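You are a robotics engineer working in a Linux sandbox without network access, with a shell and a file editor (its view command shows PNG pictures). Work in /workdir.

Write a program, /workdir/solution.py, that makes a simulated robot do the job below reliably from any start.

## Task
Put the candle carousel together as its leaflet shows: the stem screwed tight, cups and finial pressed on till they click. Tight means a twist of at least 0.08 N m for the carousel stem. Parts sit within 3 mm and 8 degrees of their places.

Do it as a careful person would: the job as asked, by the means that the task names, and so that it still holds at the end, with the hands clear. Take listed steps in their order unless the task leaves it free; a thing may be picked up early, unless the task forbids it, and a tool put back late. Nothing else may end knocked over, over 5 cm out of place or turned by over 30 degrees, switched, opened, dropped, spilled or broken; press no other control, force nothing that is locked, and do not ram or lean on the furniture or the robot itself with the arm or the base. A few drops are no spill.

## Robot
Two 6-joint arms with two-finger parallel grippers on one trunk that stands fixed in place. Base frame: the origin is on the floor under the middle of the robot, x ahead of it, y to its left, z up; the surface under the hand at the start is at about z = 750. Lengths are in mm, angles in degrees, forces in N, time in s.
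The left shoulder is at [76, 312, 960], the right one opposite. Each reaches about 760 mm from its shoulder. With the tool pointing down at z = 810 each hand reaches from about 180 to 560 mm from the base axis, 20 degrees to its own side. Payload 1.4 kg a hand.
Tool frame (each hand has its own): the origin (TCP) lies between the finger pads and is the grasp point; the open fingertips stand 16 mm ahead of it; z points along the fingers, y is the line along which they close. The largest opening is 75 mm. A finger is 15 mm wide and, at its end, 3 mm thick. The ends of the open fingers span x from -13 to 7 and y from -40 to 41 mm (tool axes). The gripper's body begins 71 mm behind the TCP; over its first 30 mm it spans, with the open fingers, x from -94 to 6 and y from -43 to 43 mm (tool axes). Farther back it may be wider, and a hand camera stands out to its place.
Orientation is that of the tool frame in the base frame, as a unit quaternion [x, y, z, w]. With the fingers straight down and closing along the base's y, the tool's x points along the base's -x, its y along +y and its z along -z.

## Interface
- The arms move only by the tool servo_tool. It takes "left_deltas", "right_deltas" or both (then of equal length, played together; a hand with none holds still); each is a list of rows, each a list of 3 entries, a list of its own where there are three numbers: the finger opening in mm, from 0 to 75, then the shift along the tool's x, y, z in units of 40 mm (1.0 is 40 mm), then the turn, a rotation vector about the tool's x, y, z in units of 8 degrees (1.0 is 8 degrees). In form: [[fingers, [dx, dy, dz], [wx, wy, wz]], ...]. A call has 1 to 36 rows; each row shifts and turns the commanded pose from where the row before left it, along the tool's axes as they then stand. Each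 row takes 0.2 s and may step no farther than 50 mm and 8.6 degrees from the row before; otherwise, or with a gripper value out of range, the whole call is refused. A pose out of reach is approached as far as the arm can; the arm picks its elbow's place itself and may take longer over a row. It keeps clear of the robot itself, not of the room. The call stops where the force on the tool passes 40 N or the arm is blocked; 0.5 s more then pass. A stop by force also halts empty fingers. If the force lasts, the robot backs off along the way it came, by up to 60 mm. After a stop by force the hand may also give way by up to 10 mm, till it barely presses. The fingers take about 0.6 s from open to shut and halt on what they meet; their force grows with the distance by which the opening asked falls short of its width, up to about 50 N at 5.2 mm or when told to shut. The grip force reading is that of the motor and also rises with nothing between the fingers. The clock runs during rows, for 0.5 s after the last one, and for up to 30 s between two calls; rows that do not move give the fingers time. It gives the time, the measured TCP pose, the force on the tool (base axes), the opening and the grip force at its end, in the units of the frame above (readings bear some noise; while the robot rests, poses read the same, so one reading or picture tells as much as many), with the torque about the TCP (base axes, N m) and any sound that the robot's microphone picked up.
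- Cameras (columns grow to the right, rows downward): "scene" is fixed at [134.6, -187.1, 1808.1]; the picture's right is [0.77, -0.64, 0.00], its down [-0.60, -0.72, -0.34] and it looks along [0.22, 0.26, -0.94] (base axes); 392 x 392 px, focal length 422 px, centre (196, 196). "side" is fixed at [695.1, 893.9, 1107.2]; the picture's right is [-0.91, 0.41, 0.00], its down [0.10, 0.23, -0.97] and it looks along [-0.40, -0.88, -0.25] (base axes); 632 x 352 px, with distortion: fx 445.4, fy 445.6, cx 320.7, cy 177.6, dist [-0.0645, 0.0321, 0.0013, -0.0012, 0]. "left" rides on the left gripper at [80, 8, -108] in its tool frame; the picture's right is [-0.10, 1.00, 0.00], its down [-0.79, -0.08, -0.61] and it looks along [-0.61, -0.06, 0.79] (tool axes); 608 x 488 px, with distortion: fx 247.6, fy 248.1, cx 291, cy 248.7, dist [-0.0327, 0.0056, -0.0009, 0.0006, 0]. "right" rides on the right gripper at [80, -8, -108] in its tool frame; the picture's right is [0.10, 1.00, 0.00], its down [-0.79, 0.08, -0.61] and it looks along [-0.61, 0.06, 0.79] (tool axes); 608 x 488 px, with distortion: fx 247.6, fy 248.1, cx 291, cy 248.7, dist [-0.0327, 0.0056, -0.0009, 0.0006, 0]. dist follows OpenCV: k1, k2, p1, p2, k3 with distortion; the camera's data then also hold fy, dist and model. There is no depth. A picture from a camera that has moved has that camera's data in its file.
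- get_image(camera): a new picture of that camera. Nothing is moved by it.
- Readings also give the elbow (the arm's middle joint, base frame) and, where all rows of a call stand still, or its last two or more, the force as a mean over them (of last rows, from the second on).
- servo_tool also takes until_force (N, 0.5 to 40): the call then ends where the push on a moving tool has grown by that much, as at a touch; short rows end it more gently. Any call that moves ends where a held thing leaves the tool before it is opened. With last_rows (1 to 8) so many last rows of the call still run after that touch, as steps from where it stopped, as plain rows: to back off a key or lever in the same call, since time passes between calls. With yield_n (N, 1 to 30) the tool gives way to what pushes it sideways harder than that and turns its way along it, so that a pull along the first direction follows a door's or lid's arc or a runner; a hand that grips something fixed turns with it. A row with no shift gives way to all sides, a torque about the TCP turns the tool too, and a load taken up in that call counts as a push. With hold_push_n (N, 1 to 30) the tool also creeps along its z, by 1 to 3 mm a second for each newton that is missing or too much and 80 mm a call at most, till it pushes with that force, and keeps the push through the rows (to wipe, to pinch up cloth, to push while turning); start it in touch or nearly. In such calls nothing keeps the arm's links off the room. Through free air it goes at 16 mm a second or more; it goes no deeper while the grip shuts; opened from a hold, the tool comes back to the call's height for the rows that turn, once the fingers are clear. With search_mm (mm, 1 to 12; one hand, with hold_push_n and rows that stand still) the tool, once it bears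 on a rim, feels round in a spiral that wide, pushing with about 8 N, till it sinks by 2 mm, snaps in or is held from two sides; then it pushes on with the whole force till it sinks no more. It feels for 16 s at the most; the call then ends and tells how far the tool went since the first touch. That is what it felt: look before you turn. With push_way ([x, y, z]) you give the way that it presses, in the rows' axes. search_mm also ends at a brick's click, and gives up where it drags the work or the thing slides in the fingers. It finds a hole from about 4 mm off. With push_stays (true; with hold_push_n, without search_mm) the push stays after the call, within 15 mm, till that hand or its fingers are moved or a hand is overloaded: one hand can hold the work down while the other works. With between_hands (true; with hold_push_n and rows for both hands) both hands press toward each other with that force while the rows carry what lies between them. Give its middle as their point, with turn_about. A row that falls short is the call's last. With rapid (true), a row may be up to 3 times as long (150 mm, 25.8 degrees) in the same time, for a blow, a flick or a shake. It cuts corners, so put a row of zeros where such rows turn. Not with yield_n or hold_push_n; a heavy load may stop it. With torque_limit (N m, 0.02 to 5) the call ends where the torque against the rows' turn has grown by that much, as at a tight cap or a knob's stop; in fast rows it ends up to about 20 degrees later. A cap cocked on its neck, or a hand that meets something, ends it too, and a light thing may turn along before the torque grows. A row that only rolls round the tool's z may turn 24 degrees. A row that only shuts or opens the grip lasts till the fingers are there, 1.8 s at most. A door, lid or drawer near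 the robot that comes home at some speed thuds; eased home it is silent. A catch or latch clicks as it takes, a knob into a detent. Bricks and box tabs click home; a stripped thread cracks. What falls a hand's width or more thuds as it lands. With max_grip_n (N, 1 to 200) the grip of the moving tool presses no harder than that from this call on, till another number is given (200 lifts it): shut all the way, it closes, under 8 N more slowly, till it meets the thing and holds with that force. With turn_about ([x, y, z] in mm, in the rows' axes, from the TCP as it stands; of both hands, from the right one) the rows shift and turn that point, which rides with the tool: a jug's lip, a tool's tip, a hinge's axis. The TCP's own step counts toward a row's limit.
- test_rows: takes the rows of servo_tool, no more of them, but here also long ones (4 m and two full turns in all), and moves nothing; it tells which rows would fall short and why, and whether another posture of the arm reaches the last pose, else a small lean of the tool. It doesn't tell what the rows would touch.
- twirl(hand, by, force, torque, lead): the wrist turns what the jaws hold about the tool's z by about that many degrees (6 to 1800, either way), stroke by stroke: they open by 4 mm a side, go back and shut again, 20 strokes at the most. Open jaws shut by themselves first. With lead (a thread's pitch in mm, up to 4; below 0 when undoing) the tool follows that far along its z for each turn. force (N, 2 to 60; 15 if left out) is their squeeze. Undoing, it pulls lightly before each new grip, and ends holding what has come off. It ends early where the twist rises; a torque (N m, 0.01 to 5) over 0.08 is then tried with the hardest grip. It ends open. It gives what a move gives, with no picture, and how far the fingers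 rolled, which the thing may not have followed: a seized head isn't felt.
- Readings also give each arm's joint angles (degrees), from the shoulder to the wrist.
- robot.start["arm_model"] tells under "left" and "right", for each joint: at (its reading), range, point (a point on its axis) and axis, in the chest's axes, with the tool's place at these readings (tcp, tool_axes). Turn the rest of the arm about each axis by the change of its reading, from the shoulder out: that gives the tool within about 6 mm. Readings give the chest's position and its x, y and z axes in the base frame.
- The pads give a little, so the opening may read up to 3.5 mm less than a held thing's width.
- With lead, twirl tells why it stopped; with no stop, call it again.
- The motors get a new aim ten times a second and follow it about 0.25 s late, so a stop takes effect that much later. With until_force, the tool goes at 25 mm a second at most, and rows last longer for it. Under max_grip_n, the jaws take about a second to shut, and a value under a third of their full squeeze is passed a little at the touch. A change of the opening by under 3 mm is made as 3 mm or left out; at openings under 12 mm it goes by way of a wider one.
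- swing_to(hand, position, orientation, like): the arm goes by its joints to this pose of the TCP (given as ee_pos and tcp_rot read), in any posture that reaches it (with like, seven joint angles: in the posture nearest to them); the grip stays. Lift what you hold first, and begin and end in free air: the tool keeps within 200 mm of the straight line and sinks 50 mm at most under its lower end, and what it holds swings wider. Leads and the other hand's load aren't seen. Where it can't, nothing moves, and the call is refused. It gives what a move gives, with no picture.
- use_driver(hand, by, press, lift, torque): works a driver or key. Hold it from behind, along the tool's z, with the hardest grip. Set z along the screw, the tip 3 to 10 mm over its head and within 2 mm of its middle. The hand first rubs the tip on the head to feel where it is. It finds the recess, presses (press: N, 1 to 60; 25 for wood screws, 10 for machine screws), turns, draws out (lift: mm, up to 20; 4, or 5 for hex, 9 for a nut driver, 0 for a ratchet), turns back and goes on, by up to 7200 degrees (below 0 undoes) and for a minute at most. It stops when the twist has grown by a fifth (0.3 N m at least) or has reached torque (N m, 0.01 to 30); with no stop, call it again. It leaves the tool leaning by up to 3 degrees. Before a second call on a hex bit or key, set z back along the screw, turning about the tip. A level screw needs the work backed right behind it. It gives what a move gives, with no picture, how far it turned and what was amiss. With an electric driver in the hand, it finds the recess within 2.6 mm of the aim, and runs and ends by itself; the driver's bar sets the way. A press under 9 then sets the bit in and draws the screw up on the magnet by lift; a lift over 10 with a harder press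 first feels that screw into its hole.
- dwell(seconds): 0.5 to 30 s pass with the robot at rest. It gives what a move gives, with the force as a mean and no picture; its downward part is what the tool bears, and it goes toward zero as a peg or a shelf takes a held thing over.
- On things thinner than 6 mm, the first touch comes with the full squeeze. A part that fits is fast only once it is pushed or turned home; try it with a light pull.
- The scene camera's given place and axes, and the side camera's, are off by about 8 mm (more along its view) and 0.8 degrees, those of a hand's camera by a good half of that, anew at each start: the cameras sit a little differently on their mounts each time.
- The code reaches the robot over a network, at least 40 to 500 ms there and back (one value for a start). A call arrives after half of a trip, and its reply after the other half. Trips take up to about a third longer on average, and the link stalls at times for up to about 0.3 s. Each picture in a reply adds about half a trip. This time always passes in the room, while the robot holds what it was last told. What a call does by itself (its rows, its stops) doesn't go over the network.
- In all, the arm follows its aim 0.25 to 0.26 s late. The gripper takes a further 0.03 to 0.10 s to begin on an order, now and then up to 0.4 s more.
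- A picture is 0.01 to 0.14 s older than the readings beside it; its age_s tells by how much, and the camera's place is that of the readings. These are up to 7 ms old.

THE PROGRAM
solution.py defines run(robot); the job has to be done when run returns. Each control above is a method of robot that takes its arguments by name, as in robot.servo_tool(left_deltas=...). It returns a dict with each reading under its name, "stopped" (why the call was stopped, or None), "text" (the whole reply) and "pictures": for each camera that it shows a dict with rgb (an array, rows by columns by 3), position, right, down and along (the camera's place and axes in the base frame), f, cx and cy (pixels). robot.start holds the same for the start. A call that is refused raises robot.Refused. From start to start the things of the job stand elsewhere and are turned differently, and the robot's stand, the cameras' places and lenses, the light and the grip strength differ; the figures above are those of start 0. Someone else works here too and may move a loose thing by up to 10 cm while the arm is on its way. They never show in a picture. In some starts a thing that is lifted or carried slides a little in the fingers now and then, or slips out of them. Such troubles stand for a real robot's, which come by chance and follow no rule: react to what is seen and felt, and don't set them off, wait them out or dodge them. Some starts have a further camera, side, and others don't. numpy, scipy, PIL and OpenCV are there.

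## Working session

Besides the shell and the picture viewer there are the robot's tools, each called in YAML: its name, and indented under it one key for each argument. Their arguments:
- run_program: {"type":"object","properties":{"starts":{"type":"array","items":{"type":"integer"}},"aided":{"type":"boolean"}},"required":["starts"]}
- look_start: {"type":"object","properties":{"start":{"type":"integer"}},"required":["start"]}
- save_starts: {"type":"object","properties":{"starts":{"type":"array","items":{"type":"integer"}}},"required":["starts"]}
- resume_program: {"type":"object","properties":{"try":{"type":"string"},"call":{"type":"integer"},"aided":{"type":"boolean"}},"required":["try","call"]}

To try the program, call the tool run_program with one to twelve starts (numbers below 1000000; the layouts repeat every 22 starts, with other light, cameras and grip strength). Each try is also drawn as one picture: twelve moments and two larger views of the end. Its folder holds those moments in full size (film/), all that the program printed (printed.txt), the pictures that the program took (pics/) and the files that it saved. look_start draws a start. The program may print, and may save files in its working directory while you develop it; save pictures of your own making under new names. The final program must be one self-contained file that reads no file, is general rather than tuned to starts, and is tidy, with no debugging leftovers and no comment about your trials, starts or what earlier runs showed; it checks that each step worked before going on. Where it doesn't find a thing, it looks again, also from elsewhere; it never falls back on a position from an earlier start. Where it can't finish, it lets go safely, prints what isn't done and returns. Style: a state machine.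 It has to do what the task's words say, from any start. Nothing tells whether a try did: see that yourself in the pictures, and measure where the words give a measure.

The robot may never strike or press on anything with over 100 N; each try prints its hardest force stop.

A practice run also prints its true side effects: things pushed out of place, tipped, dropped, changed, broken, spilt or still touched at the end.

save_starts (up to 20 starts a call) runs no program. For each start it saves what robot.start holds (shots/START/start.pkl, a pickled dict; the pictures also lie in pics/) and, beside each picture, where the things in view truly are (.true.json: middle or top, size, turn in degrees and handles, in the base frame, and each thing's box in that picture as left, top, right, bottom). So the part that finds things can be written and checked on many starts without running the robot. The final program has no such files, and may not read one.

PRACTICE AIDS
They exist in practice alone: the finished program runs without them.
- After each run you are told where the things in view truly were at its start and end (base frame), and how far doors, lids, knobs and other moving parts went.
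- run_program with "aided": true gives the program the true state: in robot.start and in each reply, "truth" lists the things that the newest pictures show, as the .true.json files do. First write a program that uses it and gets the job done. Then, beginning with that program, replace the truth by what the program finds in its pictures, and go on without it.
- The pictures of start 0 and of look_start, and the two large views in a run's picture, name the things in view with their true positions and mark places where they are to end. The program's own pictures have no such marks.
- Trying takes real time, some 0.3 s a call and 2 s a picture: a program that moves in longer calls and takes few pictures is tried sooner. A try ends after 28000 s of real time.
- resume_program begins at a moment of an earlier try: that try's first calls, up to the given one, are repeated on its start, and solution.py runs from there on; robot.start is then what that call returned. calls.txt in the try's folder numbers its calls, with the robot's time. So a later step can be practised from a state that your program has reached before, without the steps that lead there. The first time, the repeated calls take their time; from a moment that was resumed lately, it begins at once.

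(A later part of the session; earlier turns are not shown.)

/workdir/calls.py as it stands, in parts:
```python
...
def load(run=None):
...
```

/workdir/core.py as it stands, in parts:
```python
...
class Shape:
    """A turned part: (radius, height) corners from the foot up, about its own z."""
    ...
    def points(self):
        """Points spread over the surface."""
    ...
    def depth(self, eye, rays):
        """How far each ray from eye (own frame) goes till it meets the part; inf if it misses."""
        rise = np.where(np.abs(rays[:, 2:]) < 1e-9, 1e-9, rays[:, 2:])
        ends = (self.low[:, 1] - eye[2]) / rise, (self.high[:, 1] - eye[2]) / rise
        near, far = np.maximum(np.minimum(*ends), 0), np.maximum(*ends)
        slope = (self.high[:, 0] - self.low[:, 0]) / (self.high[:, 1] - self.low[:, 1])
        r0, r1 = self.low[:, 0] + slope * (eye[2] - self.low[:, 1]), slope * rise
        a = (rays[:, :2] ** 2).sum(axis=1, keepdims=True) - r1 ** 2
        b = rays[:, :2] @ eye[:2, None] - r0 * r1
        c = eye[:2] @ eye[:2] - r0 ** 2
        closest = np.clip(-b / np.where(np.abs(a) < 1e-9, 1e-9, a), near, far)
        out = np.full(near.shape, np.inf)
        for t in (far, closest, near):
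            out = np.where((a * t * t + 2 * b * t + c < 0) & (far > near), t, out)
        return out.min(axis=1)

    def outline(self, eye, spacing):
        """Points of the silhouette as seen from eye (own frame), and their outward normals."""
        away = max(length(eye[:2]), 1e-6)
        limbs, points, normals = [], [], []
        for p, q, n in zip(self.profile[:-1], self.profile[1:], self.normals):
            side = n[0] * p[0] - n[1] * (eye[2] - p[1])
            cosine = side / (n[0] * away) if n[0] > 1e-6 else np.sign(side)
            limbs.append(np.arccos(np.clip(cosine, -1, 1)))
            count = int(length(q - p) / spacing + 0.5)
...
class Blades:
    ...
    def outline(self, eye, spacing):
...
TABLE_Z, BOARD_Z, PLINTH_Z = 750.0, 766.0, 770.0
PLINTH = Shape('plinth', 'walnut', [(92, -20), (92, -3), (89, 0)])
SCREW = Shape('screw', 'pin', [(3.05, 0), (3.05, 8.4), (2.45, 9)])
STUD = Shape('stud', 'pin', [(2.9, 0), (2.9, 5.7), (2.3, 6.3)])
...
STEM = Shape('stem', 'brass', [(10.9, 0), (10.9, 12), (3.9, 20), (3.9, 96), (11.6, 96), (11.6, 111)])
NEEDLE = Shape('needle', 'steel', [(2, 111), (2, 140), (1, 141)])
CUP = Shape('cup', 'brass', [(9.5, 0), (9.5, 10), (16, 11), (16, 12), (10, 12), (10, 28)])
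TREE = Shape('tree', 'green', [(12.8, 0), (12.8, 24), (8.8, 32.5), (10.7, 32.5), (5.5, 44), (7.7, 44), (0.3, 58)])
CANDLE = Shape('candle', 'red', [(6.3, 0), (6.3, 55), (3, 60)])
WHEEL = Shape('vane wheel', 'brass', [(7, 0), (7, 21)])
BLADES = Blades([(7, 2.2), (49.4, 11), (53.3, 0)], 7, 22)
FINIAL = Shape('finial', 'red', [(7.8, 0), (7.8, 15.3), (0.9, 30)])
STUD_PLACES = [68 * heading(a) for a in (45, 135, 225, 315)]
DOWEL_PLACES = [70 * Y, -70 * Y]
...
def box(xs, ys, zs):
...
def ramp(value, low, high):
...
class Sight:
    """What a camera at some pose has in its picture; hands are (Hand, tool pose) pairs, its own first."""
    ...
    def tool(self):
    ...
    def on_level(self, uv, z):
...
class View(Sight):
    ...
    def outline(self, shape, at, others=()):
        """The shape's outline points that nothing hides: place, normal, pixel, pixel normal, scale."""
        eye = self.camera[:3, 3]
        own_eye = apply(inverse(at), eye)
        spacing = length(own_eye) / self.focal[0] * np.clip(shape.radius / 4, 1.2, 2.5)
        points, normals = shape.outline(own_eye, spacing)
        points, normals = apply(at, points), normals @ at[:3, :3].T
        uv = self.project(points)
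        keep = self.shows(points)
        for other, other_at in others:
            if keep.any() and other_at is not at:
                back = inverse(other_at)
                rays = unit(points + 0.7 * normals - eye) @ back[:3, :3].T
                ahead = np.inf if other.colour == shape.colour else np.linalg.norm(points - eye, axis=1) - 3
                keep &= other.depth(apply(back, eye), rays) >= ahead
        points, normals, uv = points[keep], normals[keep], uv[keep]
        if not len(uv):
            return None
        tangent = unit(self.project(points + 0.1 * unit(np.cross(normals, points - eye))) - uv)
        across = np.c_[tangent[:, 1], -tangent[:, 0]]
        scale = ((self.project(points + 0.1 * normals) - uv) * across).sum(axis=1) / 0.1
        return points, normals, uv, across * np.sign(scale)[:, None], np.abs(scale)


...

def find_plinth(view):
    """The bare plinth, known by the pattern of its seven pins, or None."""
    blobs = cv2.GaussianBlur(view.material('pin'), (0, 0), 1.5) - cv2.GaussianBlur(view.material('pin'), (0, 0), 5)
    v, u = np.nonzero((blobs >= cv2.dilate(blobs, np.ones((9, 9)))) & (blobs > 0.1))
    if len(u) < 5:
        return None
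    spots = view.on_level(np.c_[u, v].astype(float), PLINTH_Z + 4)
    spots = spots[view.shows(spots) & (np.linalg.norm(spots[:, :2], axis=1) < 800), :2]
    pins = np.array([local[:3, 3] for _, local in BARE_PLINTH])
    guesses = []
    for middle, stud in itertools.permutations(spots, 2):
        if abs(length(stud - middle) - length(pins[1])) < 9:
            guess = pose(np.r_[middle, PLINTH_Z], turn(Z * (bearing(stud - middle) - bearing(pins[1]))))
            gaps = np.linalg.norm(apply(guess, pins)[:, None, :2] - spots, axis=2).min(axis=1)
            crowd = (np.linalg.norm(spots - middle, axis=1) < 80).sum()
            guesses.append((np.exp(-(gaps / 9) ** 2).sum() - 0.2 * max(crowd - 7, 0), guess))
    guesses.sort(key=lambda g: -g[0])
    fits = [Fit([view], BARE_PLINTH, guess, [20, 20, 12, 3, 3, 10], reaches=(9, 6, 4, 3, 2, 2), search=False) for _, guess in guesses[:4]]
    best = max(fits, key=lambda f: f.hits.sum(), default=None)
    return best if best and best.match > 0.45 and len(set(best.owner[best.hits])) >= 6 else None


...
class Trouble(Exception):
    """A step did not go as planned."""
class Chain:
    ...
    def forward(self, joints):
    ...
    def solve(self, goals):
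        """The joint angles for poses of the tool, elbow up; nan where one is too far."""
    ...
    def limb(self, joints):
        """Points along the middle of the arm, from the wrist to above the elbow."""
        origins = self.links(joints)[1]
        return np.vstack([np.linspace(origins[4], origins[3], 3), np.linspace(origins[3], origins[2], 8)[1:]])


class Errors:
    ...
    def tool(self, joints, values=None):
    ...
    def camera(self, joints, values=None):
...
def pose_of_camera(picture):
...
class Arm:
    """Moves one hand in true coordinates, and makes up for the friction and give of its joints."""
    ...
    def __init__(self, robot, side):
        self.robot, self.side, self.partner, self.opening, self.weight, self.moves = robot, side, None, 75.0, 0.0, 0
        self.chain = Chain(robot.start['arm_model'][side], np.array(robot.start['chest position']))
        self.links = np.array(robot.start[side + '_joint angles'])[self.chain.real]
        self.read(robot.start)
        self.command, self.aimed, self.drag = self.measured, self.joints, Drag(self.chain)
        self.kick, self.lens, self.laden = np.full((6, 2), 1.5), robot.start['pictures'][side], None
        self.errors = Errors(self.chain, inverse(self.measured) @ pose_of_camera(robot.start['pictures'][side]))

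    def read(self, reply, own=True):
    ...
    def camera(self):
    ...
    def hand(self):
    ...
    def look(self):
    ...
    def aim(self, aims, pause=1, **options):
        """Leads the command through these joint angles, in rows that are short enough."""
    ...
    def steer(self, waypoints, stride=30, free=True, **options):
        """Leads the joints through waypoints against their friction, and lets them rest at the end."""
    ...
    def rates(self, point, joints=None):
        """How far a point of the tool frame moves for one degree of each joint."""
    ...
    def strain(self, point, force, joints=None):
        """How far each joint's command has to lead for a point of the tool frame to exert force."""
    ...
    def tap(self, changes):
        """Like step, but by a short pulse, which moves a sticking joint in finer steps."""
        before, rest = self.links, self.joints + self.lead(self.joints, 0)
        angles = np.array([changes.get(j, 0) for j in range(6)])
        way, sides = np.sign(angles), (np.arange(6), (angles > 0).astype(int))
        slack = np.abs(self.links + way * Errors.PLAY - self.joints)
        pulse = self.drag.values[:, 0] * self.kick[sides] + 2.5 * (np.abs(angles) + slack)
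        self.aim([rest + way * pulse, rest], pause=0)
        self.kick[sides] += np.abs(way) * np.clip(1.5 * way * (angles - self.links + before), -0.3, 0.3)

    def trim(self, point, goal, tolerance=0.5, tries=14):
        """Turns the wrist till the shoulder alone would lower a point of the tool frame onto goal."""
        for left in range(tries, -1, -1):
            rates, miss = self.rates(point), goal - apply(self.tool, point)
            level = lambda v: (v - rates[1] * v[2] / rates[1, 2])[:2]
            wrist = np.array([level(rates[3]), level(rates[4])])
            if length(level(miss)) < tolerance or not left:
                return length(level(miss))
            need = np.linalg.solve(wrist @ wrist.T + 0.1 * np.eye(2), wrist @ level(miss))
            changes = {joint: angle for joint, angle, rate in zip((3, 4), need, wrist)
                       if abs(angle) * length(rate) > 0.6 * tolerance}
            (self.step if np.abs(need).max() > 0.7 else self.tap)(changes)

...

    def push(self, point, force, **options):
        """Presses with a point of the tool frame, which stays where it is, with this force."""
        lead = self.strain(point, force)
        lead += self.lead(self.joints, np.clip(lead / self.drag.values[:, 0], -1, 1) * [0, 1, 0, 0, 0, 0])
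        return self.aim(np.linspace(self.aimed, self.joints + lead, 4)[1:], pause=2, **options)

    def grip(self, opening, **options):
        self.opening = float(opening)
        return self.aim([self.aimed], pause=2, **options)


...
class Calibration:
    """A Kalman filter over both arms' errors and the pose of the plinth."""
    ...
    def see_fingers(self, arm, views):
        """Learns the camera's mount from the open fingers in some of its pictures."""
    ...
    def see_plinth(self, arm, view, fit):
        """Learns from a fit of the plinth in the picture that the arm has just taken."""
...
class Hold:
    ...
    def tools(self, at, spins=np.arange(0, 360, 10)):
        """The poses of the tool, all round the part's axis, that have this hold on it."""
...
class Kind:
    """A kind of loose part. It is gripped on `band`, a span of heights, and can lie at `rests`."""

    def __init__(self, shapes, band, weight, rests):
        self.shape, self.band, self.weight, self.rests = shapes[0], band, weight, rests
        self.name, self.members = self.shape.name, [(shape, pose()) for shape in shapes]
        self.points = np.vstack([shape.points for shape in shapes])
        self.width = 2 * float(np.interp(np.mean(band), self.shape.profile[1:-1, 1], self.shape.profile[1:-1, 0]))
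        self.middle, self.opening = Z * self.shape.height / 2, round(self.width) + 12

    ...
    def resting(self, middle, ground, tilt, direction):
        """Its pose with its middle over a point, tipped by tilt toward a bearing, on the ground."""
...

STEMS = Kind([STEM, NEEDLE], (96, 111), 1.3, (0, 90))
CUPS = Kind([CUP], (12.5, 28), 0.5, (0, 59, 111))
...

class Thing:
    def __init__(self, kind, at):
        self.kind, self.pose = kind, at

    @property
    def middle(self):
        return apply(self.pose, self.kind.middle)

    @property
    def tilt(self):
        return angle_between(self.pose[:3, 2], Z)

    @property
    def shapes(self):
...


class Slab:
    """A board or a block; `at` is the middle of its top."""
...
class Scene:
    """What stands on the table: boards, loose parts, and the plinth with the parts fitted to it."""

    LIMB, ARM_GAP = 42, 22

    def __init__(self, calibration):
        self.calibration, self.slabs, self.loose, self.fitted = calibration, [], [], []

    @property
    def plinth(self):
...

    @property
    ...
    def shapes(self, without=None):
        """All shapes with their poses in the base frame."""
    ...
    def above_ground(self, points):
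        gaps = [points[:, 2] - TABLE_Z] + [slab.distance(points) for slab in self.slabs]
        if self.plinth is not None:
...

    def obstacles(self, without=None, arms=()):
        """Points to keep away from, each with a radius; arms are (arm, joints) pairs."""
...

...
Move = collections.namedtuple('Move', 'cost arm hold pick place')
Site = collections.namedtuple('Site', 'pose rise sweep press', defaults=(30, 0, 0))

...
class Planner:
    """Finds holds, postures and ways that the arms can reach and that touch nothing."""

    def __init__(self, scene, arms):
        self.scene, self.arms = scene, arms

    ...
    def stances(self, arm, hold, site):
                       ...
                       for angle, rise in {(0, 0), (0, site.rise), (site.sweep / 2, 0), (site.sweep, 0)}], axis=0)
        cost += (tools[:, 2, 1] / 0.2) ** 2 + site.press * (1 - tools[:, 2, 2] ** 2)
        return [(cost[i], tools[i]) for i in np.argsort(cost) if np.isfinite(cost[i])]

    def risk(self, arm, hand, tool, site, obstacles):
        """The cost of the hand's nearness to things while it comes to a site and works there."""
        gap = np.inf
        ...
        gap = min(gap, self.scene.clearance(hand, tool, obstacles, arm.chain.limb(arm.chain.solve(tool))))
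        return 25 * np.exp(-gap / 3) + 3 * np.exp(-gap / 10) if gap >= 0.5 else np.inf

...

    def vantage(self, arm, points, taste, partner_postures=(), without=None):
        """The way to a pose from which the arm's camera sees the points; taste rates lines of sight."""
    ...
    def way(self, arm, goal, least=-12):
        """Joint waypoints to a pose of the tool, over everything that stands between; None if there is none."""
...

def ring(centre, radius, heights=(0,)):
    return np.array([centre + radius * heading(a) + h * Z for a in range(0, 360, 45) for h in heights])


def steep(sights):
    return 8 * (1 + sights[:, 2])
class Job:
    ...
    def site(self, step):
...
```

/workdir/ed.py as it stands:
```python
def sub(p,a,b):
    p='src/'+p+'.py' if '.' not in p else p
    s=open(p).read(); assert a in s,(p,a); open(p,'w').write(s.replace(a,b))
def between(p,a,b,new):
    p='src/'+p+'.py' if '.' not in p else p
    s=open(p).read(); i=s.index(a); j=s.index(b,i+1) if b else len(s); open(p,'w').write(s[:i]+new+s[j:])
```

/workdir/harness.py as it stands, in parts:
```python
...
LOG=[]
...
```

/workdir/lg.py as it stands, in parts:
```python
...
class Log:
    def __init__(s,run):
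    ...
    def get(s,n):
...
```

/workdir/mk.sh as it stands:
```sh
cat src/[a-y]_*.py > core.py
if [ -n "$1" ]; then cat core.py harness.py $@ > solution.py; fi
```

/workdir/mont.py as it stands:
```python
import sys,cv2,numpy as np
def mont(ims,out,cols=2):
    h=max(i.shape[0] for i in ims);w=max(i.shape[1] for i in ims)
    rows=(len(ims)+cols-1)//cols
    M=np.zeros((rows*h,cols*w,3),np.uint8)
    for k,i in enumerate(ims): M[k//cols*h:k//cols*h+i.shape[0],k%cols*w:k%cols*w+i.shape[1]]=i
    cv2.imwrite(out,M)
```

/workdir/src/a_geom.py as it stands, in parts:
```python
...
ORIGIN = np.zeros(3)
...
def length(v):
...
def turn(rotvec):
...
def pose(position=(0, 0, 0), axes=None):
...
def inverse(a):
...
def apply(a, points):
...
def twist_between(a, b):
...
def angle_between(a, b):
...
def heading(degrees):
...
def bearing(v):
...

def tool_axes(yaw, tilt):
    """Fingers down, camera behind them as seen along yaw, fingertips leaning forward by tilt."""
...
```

View /workdir/v1.png

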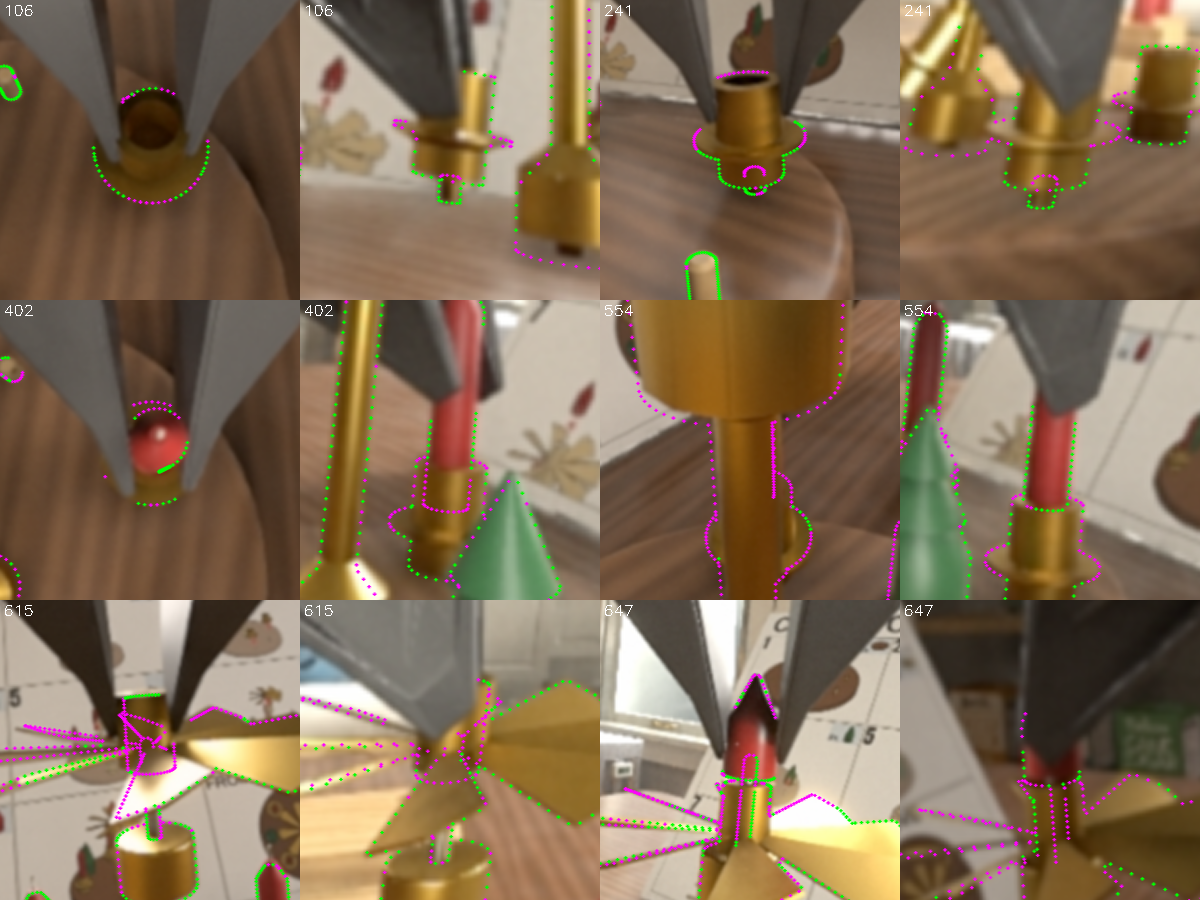

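```bash
cd /workdir; cat > t31.py <<'E'
from lg import *
import calls
s=pickle.load(open('shots/3/start.pkl','rb'))
class R: start=s
for run,ns in (('028',(139,140,206,207,208,301,302,648,649,319,320)),('026',(373,374,375))):
    _,C=calls.load(run); A={k:Arm(R,k) for k in('left','right')}
    for n,name,kw,r in C:
        if name=='swing_to': a=A[kw['hand']]; a.command=pose(kw['position'],Rotation.from_quat(kw['orientation']).as_matrix())
        if name!='servo_tool': continue
        a=A['left' if 'left_deltas' in kw else 'right']
        for w,d,t in kw[a.side+'_deltas']: a.command=a.command@pose(np.array(d)*40,turn(np.array(t)*8))
        cmd=a.command; before=a.joints; a.read(r); j=before if r['stopped'] else a.joints; tw=twist_between(a.chain.forward(j),cmd)
        if n in ns: print(n,'STOP' if r['stopped'] else '    ',a.chain.solve(cmd)-j,'%.0f mm %.1f deg'%(length(tw[:3]),length(tw[3:])),r[a.side+'_wrist_force'],r[a.side+'_ft_torque'],r['t'])
L=Log('028'); sn=[x for x in L.snaps if x['n']==311 and x['state']=='fetch'][0]; print(sn['move'][:3],sn['move'][3],sn['arms'][0]['err'])
_,C=calls.load('028'); a=Arm(R,'left'); a.errors.values=sn['arms'][0]['err']
for n in (315,317,318,319,320):
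    r=C[n-1][3]; a.read(r); P=apply(a.tool,a.hand.points); print(n,C[n-1][1],a.tool[:3,3],angle_between(a.tool[:3,2],-Z),'lowest',P[P[:,2].argmin()],a.hand.points[P[:,2].argmin()])
E
python t31.py; python -c "
import cv2,glob
from mont import mont
mont([cv2.resize(cv2.imread(f),None,fx=1.3,fy=1.3) for f in sorted(glob.glob('shots/*/pics/000_side.png'))[:1]]+[cv2.imread(sorted(glob.glob('runs/028*/film/*'))[5])],'v1.png',2)"; ls runs/028*/film
```

```text
139      [ 0.09  5.3   1.96  2.08  4.99 -0.21] 71 mm 10.6 deg [-1.6, 0.3, 12.5] [0.03, 0.03, 0.01] 308.9
140      [-0.03  6.75  2.65  3.01  6.77 -0.3 ] 93 mm 14.1 deg [2.0, -1.0, 16.7] [0.1, 0.21, 0.02] 310.9
206      [-0.06  8.29  3.37 -3.22 -5.93 -0.16] 87 mm 10.3 deg [-0.6, 1.6, 25.8] [-0.16, 0.08, 0.0] 490.3
207      [-0.02  9.11  3.89 -4.09 -6.94 -0.17] 96 mm 11.3 deg [-1.3, 0.3, 28.5] [-0.16, 0.04, 0.02] 492.3
208 STOP [-0.05 10.72  4.54 -5.15 -7.96 -0.31] 113 mm 12.9 deg [0.7, -0.8, 5.6] [-0.08, 0.03, 0.0] 494.4
301      [ 0.01  5.69  1.97  4.24 -4.47  0.05] 81 mm 12.7 deg [1.4, -2.0, 14.7] [0.05, -0.04, 0.0] 682.8
302      [-0.13  7.11  2.9   5.22 -6.22 -0.08] 104 mm 16.5 deg [-0.2, 1.0, 16.1] [0.16, -0.01, -0.05] 684.8
319      [ 0.05  0.09 -0.16 -0.12 -0.02  0.01] 1 mm 0.2 deg [0.9, -0.5, -0.3] [-0.02, -0.04, -0.01] 724.2
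320 STOP [ 0.02 -0.13 -0.08 -0.07 -0.06  0.02] 2 mm 0.3 deg [0.0, -0.3, 1.8] [-0.02, 0.03, 0.01] 725.9
648      [-0.16  4.53  2.42  6.99 -0.47 -0.16] 87 mm 14.0 deg [-3.8, -2.4, 8.4] [0.01, -0.08, 0.02] 1470.9
649 STOP [-0.18  6.52  3.37 11.09 -0.78 -0.23] 126 mm 21.0 deg [-1.4, 0.1, 3.4] [-0.02, 0.05, 0.03] 1473.4
373      [  1.    10.41   1.85   7.29 -10.86   1.51] 135 mm 22.1 deg [1.8, -2.0, 26.2] [0.2, 0.23, 0.04] 1026.2
374      [  1.01  10.9    3.54   7.61 -12.83   1.63] 153 mm 25.3 deg [2.2, -1.5, 28.4] [0.19, 0.2, 0.08] 1028.2
375 STOP [  1.05  12.85   4.41   8.06 -14.86   1.64] 178 mm 29.1 deg [0.2, -0.2, 4.7] [0.24, 0.31, 0.06] 1029.9
(np.float64(12.750118186634918), 'left', (50, np.float64(17.0), 10)) [[  -0.37    0.82    0.44  416.11]
 [   0.53    0.57   -0.63 -166.39]
 [  -0.77    0.     -0.64  788.96]
 [   0.      0.      0.      1.  ]] [-0.53  0.26 -0.41  1.28 -1.69  0.38  0.    0.04  0.06  0.27  0.13 -0.   -3.75 -1.72 -0.09  0.35  0.02  0.2 ]
315 servo_tool [ 424.24 -170.04  818.29] 49.8721254128656 lowest [364.56 -27.84 793.17] [116.  34. -99.]
317 servo_tool [ 424.27 -173.02  800.24] 51.013087892161856 lowest [323.41 -60.64 772.35] [116. -18. -99.]
318 servo_tool [ 424.22 -172.93  799.46] 50.98650717051501 lowest [323.34 -60.54 771.64] [116. -18. -99.]
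319 servo_tool [ 423.31 -171.77  795.7 ] 50.549426322781855 lowest [322.31 -59.22 769.03] [116. -18. -99.]
320 servo_tool [ 421.62 -169.62  783.02] 49.588296239948 lowest [362.92 -26.86 758.85] [116.  34. -99.]
00_0s.png
01_59s.png
02_100s.png
03_162s.png
04_231s.png
05_374s.png
06_515s.png
07_746s.png
08_876s.png
09_1079s.png
10_1265s.png
11_1501s.png
```

View /workdir/v1.png

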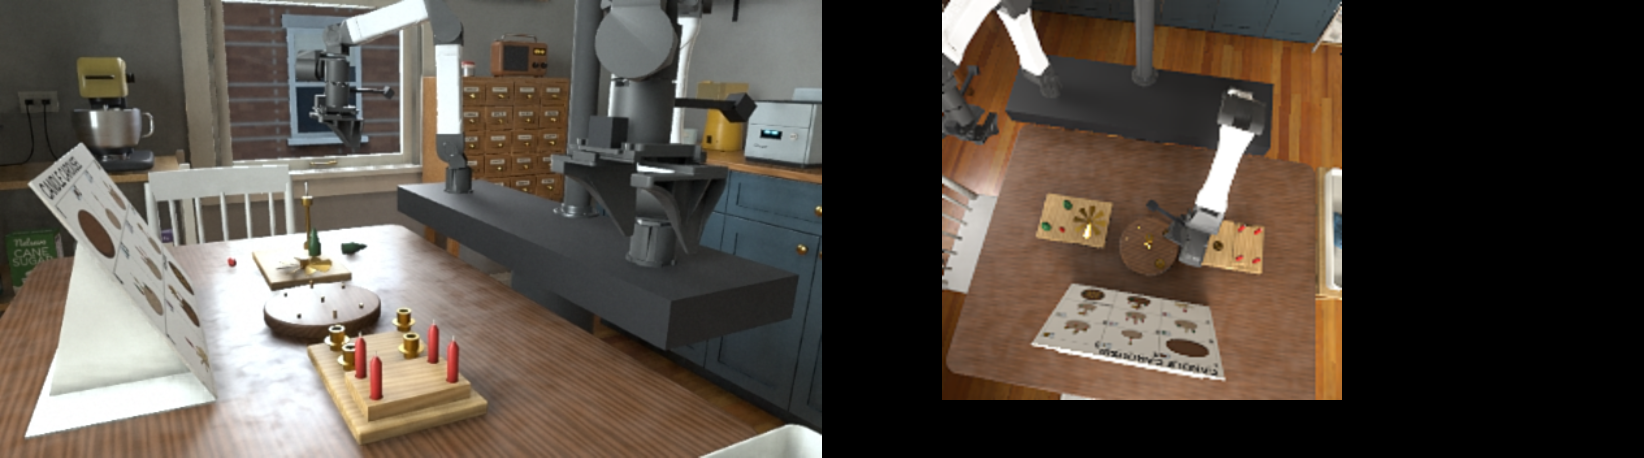

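```bash
cd /workdir; python - <<'E'
from dbg import *
s=pickle.load(open('shots/0/start.pkl','rb')); p=s['pictures']['side']; v=Sight(p,pose_of_camera(p))
for z in (860,881,900): print(z,v.on_level(np.array([[668,305],[398,186],[795,273],[578,212],[556,210],[651,260],[459,191]])/1.3,z)[:,:2].round().tolist())
print(s['arm_model']['left'], s['chest position'])
E
grep -n "FINGER\b" -r src | head -3; python - <<'E'
import sys; sys.path.insert(0,'/workdir')
from lg import *
import calls
s=pickle.load(open('/workdir/shots/3/start.pkl','rb'))
class R: start=s
_,C=calls.load('028'); a=Arm(R,'right')
for n in (165,166):
    a.read(C[n-1][3]); P=apply(a.measured,a.hand.points); print(C[n-1][1],len(C[n-1][2].get('right_deltas',[])),a.measured[:3],P[P[:,0].argmin()],P[P[:,2].argmin()],a.chain.limb(a.joints)[[0,2,5,9]])
E
```

```text
860 [[175.0, 451.0], [158.0, -404.0], [-77.0, 440.0], [-54.0, 13.0], [-25.0, -20.0], [59.0, 312.0], [53.0, -283.0]]
881 [[220.0, 488.0], [204.0, -293.0], [-12.0, 479.0], [10.0, 88.0], [36.0, 58.0], [113.0, 361.0], [108.0, -183.0]]
900 [[260.0, 522.0], [245.0, -194.0], [48.0, 513.0], [67.0, 156.0], [91.0, 128.0], [162.0, 406.0], [157.0, -92.0]]
{'at': [-36.68, 5.31, 0.0, 101.99, 72.53, 90.65, -36.0], 'range': [[-148.0, 173.0], [-88.0, 118.0], [0.0, 0.0], [2.0, 175.0], [-88.0, 88.0], [2.0, 178.0], [-118.0, 118.0]], 'point': [[60.0, 300.0, -40.9], [76.1, 311.9, 0.0], [76.1, 311.9, 0.0], [95.6, 326.5, 262.9], [297.5, 476.9, 247.3], [329.4, 500.7, 173.4], [297.6, 477.5, 138.0]], 'axis': [[0.0, 0.0, -1.0], [-0.5974, 0.8019, 0.0], [0.0, 0.0, 0.0], [-0.5974, 0.8019, 0.0], [-0.5974, 0.8019, 0.0], [0.8019, 0.5974, 0.003], [0.0043, -0.0109, 0.9999]], 'slides': [False, False, False, False, False, False, False], 'tcp': [253.0, 478.4, 7.2], 'tool_axes': [[-0.9999, -0.012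, 0.0042], [-0.0119, 0.9999, 0.0109], [-0.0043, 0.0109, -0.9999]]} [-0.1, -0.1, 960.1]
src/b_shapes.py:156:    FINGER = [[(6.4, 16, 0, 2.5), (-6, 15, 0, 2.5), (-12, 6.5, 0, 4), (6.5, -15, 0, 7.5), (-29, -15, 0.5, 7.5)],
src/b_shapes.py:162:                  for piece in self.FINGER for sign in (1, -1)]
servo_tool 36 [[ -0.26  -0.53   0.81 292.5 ]
 [  0.08   0.82   0.57 123.  ]
 [ -0.96   0.21  -0.17 936.7 ]] [116.71  35.63 988.42] [200.91  47.82 834.86] [[ 172.67   33.09 1046.03]
 [ 146.83  -43.29 1023.06]
 [ 123.66 -111.73 1103.5 ]
 [  92.76 -202.97 1210.74]]
servo_tool 8 [[ -0.26  -0.53   0.81 293.  ]
 [  0.08   0.82   0.57 122.59]
 [ -0.96   0.21  -0.17 936.3 ]] [117.13  35.51 988.23] [201.22  47.47 834.58] [[ 173.12   32.96 1045.79]
 [ 147.17  -43.42 1022.93]
 [ 123.92 -111.78 1103.41]
 [  92.92 -202.92 1210.71]]
```

```bash
cd /workdir; python - <<'E'
from ed import *
between('b_shapes',"        closest = np.clip(-b","    def outline(self, eye, spacing):",'''        root = b * b - a * c
        entry = (-b - np.sqrt(np.maximum(root, 0))) / np.where(np.abs(a) < 1e-9, 1e-9, a)
        out = np.where((root > 0) & (entry > near) & (entry < far), entry, np.inf)
        return np.where((a * near * near + 2 * b * near + c < 0) & (far > near), near, out).min(axis=1)

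''')
sub('c_vision',"np.linalg.norm(points - eye, axis=1) - 3","np.linalg.norm(points - eye, axis=1) - 0.5")
sub('b_shapes',"SCREW = Shape('screw', 'pin', [(3.05, 0), (3.05, 8.4), (2.45, 9)])","SCREW = Shape('screw', 'pin', [(3.05, 0), (3.05, 8.9), (2.45, 9.5)])")
between('d_arm',"        pulse = self.drag.values","    def trim(",'''        pulse = self.drag.values[:, 0] * self.kick[sides] + 2.5 * (np.abs(angles) + slack)
        pulse = np.minimum(pulse, 38 / np.maximum(np.linalg.norm(self.rates(ORIGIN), axis=1), 1))
        self.aim([rest + way * pulse, rest], pause=0)
        gain = np.abs(way) * np.clip(1.5 * way * (angles - self.links + before), -0.4, 0.25)
        self.kick[sides] = np.clip(self.kick[sides] + gain, 0.8, [2.4, 2.4, 2.4, 3.5, 3.5, 3.5])

''')
between('d_arm',"    def push(self","    def grip(",'''    def push(self, point, down, rub=0.0, aside=ORIGIN):
        """Presses down with a point of the tool frame, while a sideways force of `rub` circles twice."""
        lead = self.strain(point, aside - down * Z)
        lead += self.joints + self.lead(self.joints, np.clip(lead / self.drag.values[:, 0], -1, 1) * np.eye(6)[1])
        circles = [lead + self.strain(point, rub * min(angle / 480, 1) * heading(angle))
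                   for angle in range(120, 840, 60) if rub]
        return self.aim([*np.linspace(self.aimed, lead, 3)[1:], *circles, lead], pause=2)

''')
sub('d_arm',"np.linspace(origins[3], origins[2], 8)[1:]])","np.linspace(origins[3], origins[2], 8)[1:],\n                          np.linspace(origins[2], origins[1], 6)[1:-1]])")
sub('d_arm',"from the wrist to above the elbow","from the wrist to the shoulder")
sub('f_scene',"    LIMB, ARM_GAP = 42, 22\n","    LIMB, ARM_GAP = 42, 22\n    TRUNK = [Slab(pose([45, 0, 880]), (140, 450)), Slab(pose([-50, 0, 2000]), (70, 70)),\n             Slab(pose([60, 300, 1010]), (60, 60)), Slab(pose([60, -300, 1010]), (60, 60))]\n")
sub('f_scene',"for slab in self.slabs]","for slab in self.slabs + self.TRUNK]")
sub('f_scene',"    def obstacles(self",'''    def ground(self, place):
        """The height of the table, board or plinth at a place."""
        return max(z for z in (TABLE_Z, BOARD_Z, PLINTH_Z) if self.above_ground(np.r_[place[:2], z - 0.5][None]) < -0.2)

    def obstacles(self''')
sub('f_scene',"def __init__(self, shapes, band, weight, rests):\n        self.shape, self.band, self.weight, self.rests = shapes[0], band, weight, rests","def __init__(self, shapes, band, weight, squeeze, rests):\n        self.shape, self.band, self.weight, self.squeeze, self.rests = shapes[0], band, weight, squeeze, rests")
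between('f_scene',"STEMS = Kind(","class Thing",'''STEMS = Kind([STEM, NEEDLE], (96, 111), 1.3, 200, (0, 90))
CUPS = Kind([CUP], (12.5, 28), 0.5, 200, (0, 59, 111))
TREES = Kind([TREE], (2, 24), 0.1, 30, (0, 90))
CANDLES = Kind([CANDLE], (32, 54), 0.1, 20, (0, 90))
WHEELS = Kind([WHEEL, BLADES], (10, 21), 0.4, 30, (0,))
FINIALS = Kind([FINIAL], (1, 15.3), 0.1, 200, (0, 90))


''')
# planner
sub('g_plan',"Site = collections.namedtuple('Site', 'pose rise sweep press', defaults=(30, 0, 0))","Site = collections.namedtuple('Site', 'pose rise sweep press aimed', defaults=(30, 0, 0, False))")
sub('g_plan',"site.press * (1 - tools[:, 2, 2] ** 2)\n","site.press * (1 - tools[:, 2, 2] ** 2)\n        if site.aimed:\n            eye = apply(inverse(hold.held), arm.errors.mount[:3, 3])\n            cost += 5 * ramp(angle_between(eye, Z), 35, 15)\n")
sub('g_plan',"        return 25 * np.exp(-gap / 3) + 3 * np.exp(-gap / 10) if gap >= 0.5 else np.inf","""        sight = np.linspace(apply(tool, arm.errors.mount[:3, 3]), site.pose[:3, 3] + site.rise / 2 * Z, 12)[:-3]
        blind = site.aimed and cdist(sight, obstacles[:, :3]).min() < 10
        return 25 * np.exp(-gap / 3) + 3 * np.exp(-gap / 10) + 6 * blind if gap >= 0.5 else np.inf""")
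sub('g_plan',"    def vantage(self",'''    def stages(self, thing, tilt):
        """Free places on the table, between the arms, where the thing can be put down at one of its rests."""
        obstacles = self.scene.obstacles(without=thing)[:, :2]
        spots = [spot for spot in box((320, 290, 350), (60, -60, 150, -150), [TABLE_Z])
                 if self.scene.above_ground(ring(spot, 45, [1])).min() > 0.9 and cdist([spot[:2]], obstacles).min() > 60]
        return [Site(thing.kind.resting(spot, TABLE_Z, tilt, direction), 20)
                for spot in spots[:2 if tilt else 4] for direction in (range(0, 360, 45) if tilt else [0])]

    def route(self, thing, goal, bound):
        """The first move toward the goal, where it ends, and the cost of all; None if there is no way."""
        source, best = Site(thing.pose), None
        move = self.move(thing, source, goal, bound=min(bound, 90))
        if move:
            best, bound = (move, goal, move.cost), move.cost
        for tilt in thing.kind.rests:
            for stage in self.stages(thing, tilt):
                spare = bound - self.RELAY * (2 if tilt else 1)
                first = spare > 15 and self.move(thing, source, stage, bound=min(spare - 8, 90))
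                second = first and self.onward(thing, stage, goal)
                if first and first.cost + second < spare:
                    bound -= spare - first.cost - second
                    best = first, stage, bound
        return best

    def onward(self, thing, stage, goal):
        """The cost of going on from a place on the table, by way of standing upright if need be."""
        move = self.move(thing, stage, goal)
        if move or stage.pose[2, 2] > 0.99:
            return move.cost if move else np.inf
        moves = [self.move(thing, stage, upright) for upright in self.stages(thing, 0)[:2]]
        return min([move.cost for move in moves if move], default=np.inf) + self.RELAY + 20

    def vantage(self''')
sub('g_plan',"    def __init__(self, scene, arms):\n","    RELAY = 18\n\n    def __init__(self, scene, arms):\n")
sub('a_geom',"def tool_axes(",'''def ring(centre, radius, heights=(0,)):
    return np.array([centre + radius * heading(a) + h * Z for a in range(0, 360, 45) for h in heights])


def tool_axes(''')
E
ls runs | grep -c 009; ls runs/009* | head -12; ls runs/009_start*/pics | wc -l; python - <<'E'
import json,glob
for i in range(22):
    seen={}
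    for f in glob.glob(f'shots/{i}/pics/*.true.json'):
        for t in json.load(open(f))['things']: seen[t['name']]=t
    L=seen.get('candle carousel leaflet'); B=seen.get('candle board'); T=seen.get('trimmings board')
    print(i,L and (L['centre'],L['size'],L['yaw']),B and (B['centre'][:2],B['yaw']),T and (T['centre'][:2],T['yaw']),[k for k in seen if not any(w in k for w in('carousel','candle','tree','vane','finial','board'))])
E
```

```text
8
runs/009_start10:
calls.txt
data.pkl
film
film.png
pics
printed.txt
solution.py

runs/009_start12:
calls.txt
data.pkl
605
0 None ([467.0, 295.0], 0.0) None ['blue gym shorts']
1 None ([467.0, 295.0], 0.0) ([467.0, -195.0], -180.0) []
2 None ([467.0, 295.0], 0.0) ([467.0, -195.0], -180.0) []
3 None ([467.0, 345.0], 0.0) ([467.0, -145.0], -180.0) []
4 None ([467.0, 345.0], 0.0) ([467.0, -145.0], -180.0) []
5 None ([472.0, 344.0], -2.0) ([467.0, -145.0], -180.0) []
6 None ([517.0, 295.0], 0.0) None ['blue gym shorts']
7 None ([470.0, 351.0], 2.0) None ['blue gym shorts']
8 None None None ['blue gym shorts', 'shallow washing basket']
9 None ([467.0, 295.0], 0.0) ([467.0, -195.0], -180.0) []
10 None None None ['blue gym shorts', 'shallow washing basket']
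11 None ([467.0, 345.0], 0.0) None ['blue gym shorts']
12 None None None ['blue gym shorts', 'shallow washing basket']
13 None ([467.0, 295.0], 0.0) ([467.0, -195.0], -180.0) []
14 None None None ['blue gym shorts', 'shallow washing basket']
15 None None None ['blue gym shorts', 'shallow washing basket']
16 None ([467.0, 295.0], 0.0) None ['blue gym shorts']
17 None None ([517.0, -295.0], -180.0) ['blue gym shorts']
18 None ([517.0, 351.0], 1.0) ([517.0, -145.0], -180.0) []
19 None ([514.0, 366.0], 4.0) ([517.0, -145.0], -180.0) []
20 None None None ['blue gym shorts', 'shallow washing basket']
21 None None ([467.0, -295.0], -180.0) ['blue gym shorts']
```

```bash
cd /workdir; python -c "
import cv2,glob
from mont import mont
mont([cv2.resize(cv2.imread(f'shots/{i}/pics/000_scene.png'),(330,330),interpolation=cv2.INTER_AREA) for i in (1,2,5,6,8,10,12,14,15,17,19,20)],'v1.png',4)"; grep -h -o "leaflet middle [^;]*" runs/*/printed.txt runs/*/calls.txt 2>/dev/null | head -3; python - <<'E'
import pickle,glob
from dbg import *
for d in sorted(glob.glob('runs/009*')):
    D=pickle.load(open(d+'/data.pkl','rb'))
    print(d,type(D),len(D))
print(type(D[0]),[k if not hasattr(k,'keys') else list(k)[:6] for k in D[0]] if isinstance(D[0],(tuple,list)) else list(D[0]))
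E
```

```text
runs/009_start10 <class 'tuple'> 2
runs/009_start12 <class 'tuple'> 2
runs/009_start17 <class 'tuple'> 2
runs/009_start18 <class 'tuple'> 2
runs/009_start2 <class 'tuple'> 2
runs/009_start21 <class 'tuple'> 2
runs/009_start5 <class 'tuple'> 2
runs/009_start7 <class 'tuple'> 2
<class 'dict'> ['stopped', 'text', 't', 'left_ee_pos', 'left_tcp_rot', 'left_wrist_force', 'left_ft_torque', 'left_width', 'left_gripper_force', 'left_joint angles', 'left_elbow', 'right_ee_pos', 'right_tcp_rot', 'right_wrist_force', 'right_ft_torque', 'right_width', 'right_gripper_force', 'right_joint angles', 'right_elbow', 'chest position', 'chest axes', 'truth', 'pictures', 'arm_model']
```

View /workdir/v1.png

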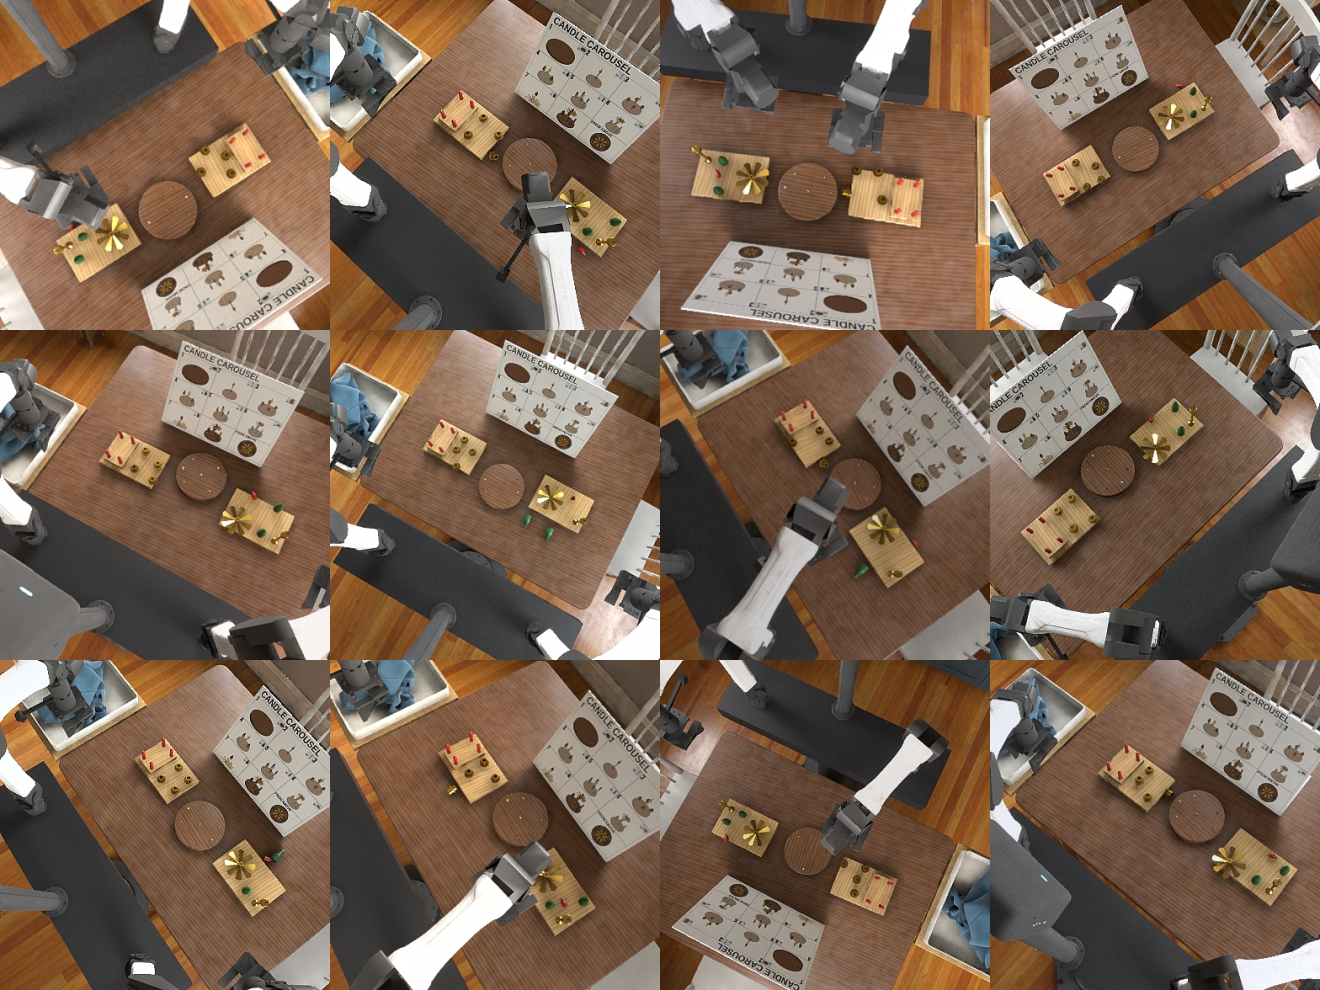

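```bash
cd /workdir; cp src/h_job.py h_job_old.txt; cat > src/h_job.py <<'E'
# ---------------------------------------------------------------- the job

Step = collections.namedtuple('Step', 'kind seat entry finish')
LEAFLET = ([Step(STEMS, ORIGIN, 8.0, 'turn')]
           + [Step(CUPS, place, 5.3, 'press') for place in STUD_PLACES]
           + [Step(TREES, place, 11.5, 'sink') for place in DOWEL_PLACES]
           + [Step(CANDLES, place + 12.5 * Z, 14.5, 'sink') for place in STUD_PLACES]
           + [Step(WHEELS, 110.5 * Z, 29.0, 'sink'), Step(FINIALS, 132 * Z, 7.5, 'press')])


def along(azimuth, dip):
    """Rates lines of sight by how near they run to one direction."""
    way = heading(azimuth) * np.cos(np.radians(dip)) - Z * np.sin(np.radians(dip))
    return lambda sights: 25 * (1 - sights @ way)


def steep(sights):
    return 8 * (1 + sights[:, 2])


class Job:
    def __init__(self, robot):
        self.robot, self.arms = robot, [Arm(robot, 'left'), Arm(robot, 'right')]
        self.arms[0].partner, self.arms[1].partner = self.arms[::-1]
        self.calibration = Calibration(self.arms)
        self.scene = Scene(self.calibration)
        self.planner = Planner(self.scene, self.arms)
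        self.todo = list(LEAFLET)
        self.step = self.thing = self.move = self.held = self.target = None

    def travel(self, arm, goal):
        way = self.planner.way(arm, goal)
        if way is None:
            raise Trouble('no free way for the ' + arm.side + ' arm')
        arm.steer(way)

    def park(self, arm):
        goal = pose([300, arm.sign * 400, 990], tool_axes(0, 10))
        if length(arm.tool[:3, 3] - goal[:3, 3]) > 40:
            self.travel(arm, goal)

    def peer(self, arm, points, taste, **options):
        """Takes the arm to where it sees the points well."""
        way = self.planner.vantage(arm, points, taste, **options)
        if way is None:
            raise Trouble('no place to look from')
        arm.opening = 75.0
        arm.steer(way)

    def view(self, arm, points, taste, **options):
        self.peer(arm, points, taste, **options)
        return arm.look()

    def survey(self):
        self.scene.slabs, shots = [Slab(pose([700, 0, 915]), (400, 600))], []
        for arm in self.arms:
            self.park(arm)
        for arm in self.arms:
            for side, azimuth, dip in ((0, 0, 70), (0, -40, 50), (0, 45, 50), (1, -45, 55), (1, 0, 80), (1, 45, 55)):
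                middle = np.array([500.0, 30, PLINTH_Z]) if self.scene.plinth is None else self.scene.plinth[:3, 3]
                target = middle * [0, 1, 1] + [490, arm.sign * 270, 0] if side else middle
                view = self.view(arm, ring(target, 130 if side else 70), along(bearing(target - arm.chain.origins[0]) + azimuth, dip))
                shots.append((arm, arm.links, view))
                fit = find_plinth(view, self.scene.plinth)
                note(self, 'survey', arm.side, arm.tool[:3, 3].round(), fit and round(fit.match, 2), fit and self.scene.plinth is not None and twist_between(self.scene.plinth, fit.pose).round(1))
                if fit:
                    self.calibration.see_plinth(arm, view, fit)
            self.calibration.see_fingers(arm, [view for each, _, view in shots if each is arm][:4])
            self.park(arm)
        for arm, links, view in shots:
            view.camera = arm.errors.camera(links)
        return [view for _, _, view in shots]


E
python - <<'E'
from ed import *
sub('d_arm',"        self.links = np.array(robot.start","        self.sign = np.sign(self.chain.origins[0, 1])\n        self.links = np.array(robot.start")
sub('c_vision','def find_plinth(view):\n    """The bare plinth, known by the pattern of its seven pins, or None."""','def find_plinth(view, like=None):\n    """The bare plinth, known by the pattern of its seven pins, or None; of its two turns, the one like a pose."""')
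sub('c_vision',"            crowd = (","            if like is not None and (guess[:3, 0] @ like[:3, 0] < 0 or length(guess[:3, 3] - like[:3, 3]) > 150):\n                continue\n            crowd = (")
E
cat > x9.py <<'E'
def note(job,*a): print(job.robot.n,*a)
def experiment(robot):
    job=Job(robot); V=job.survey()
    LOG.append(dict(views=[({k:w for k,w in v.picture.items() if k!='rgb'},v.camera,[(h.side,h.width,m) for h,m in v.hands]) for v in V],plinth=job.scene.plinth,truth=robot.start['truth'],err=[a.errors.values for a in job.arms]))
    print('cpu',time.process_time())
E
sh mk.sh x9.py
```

```text
(no output)
```

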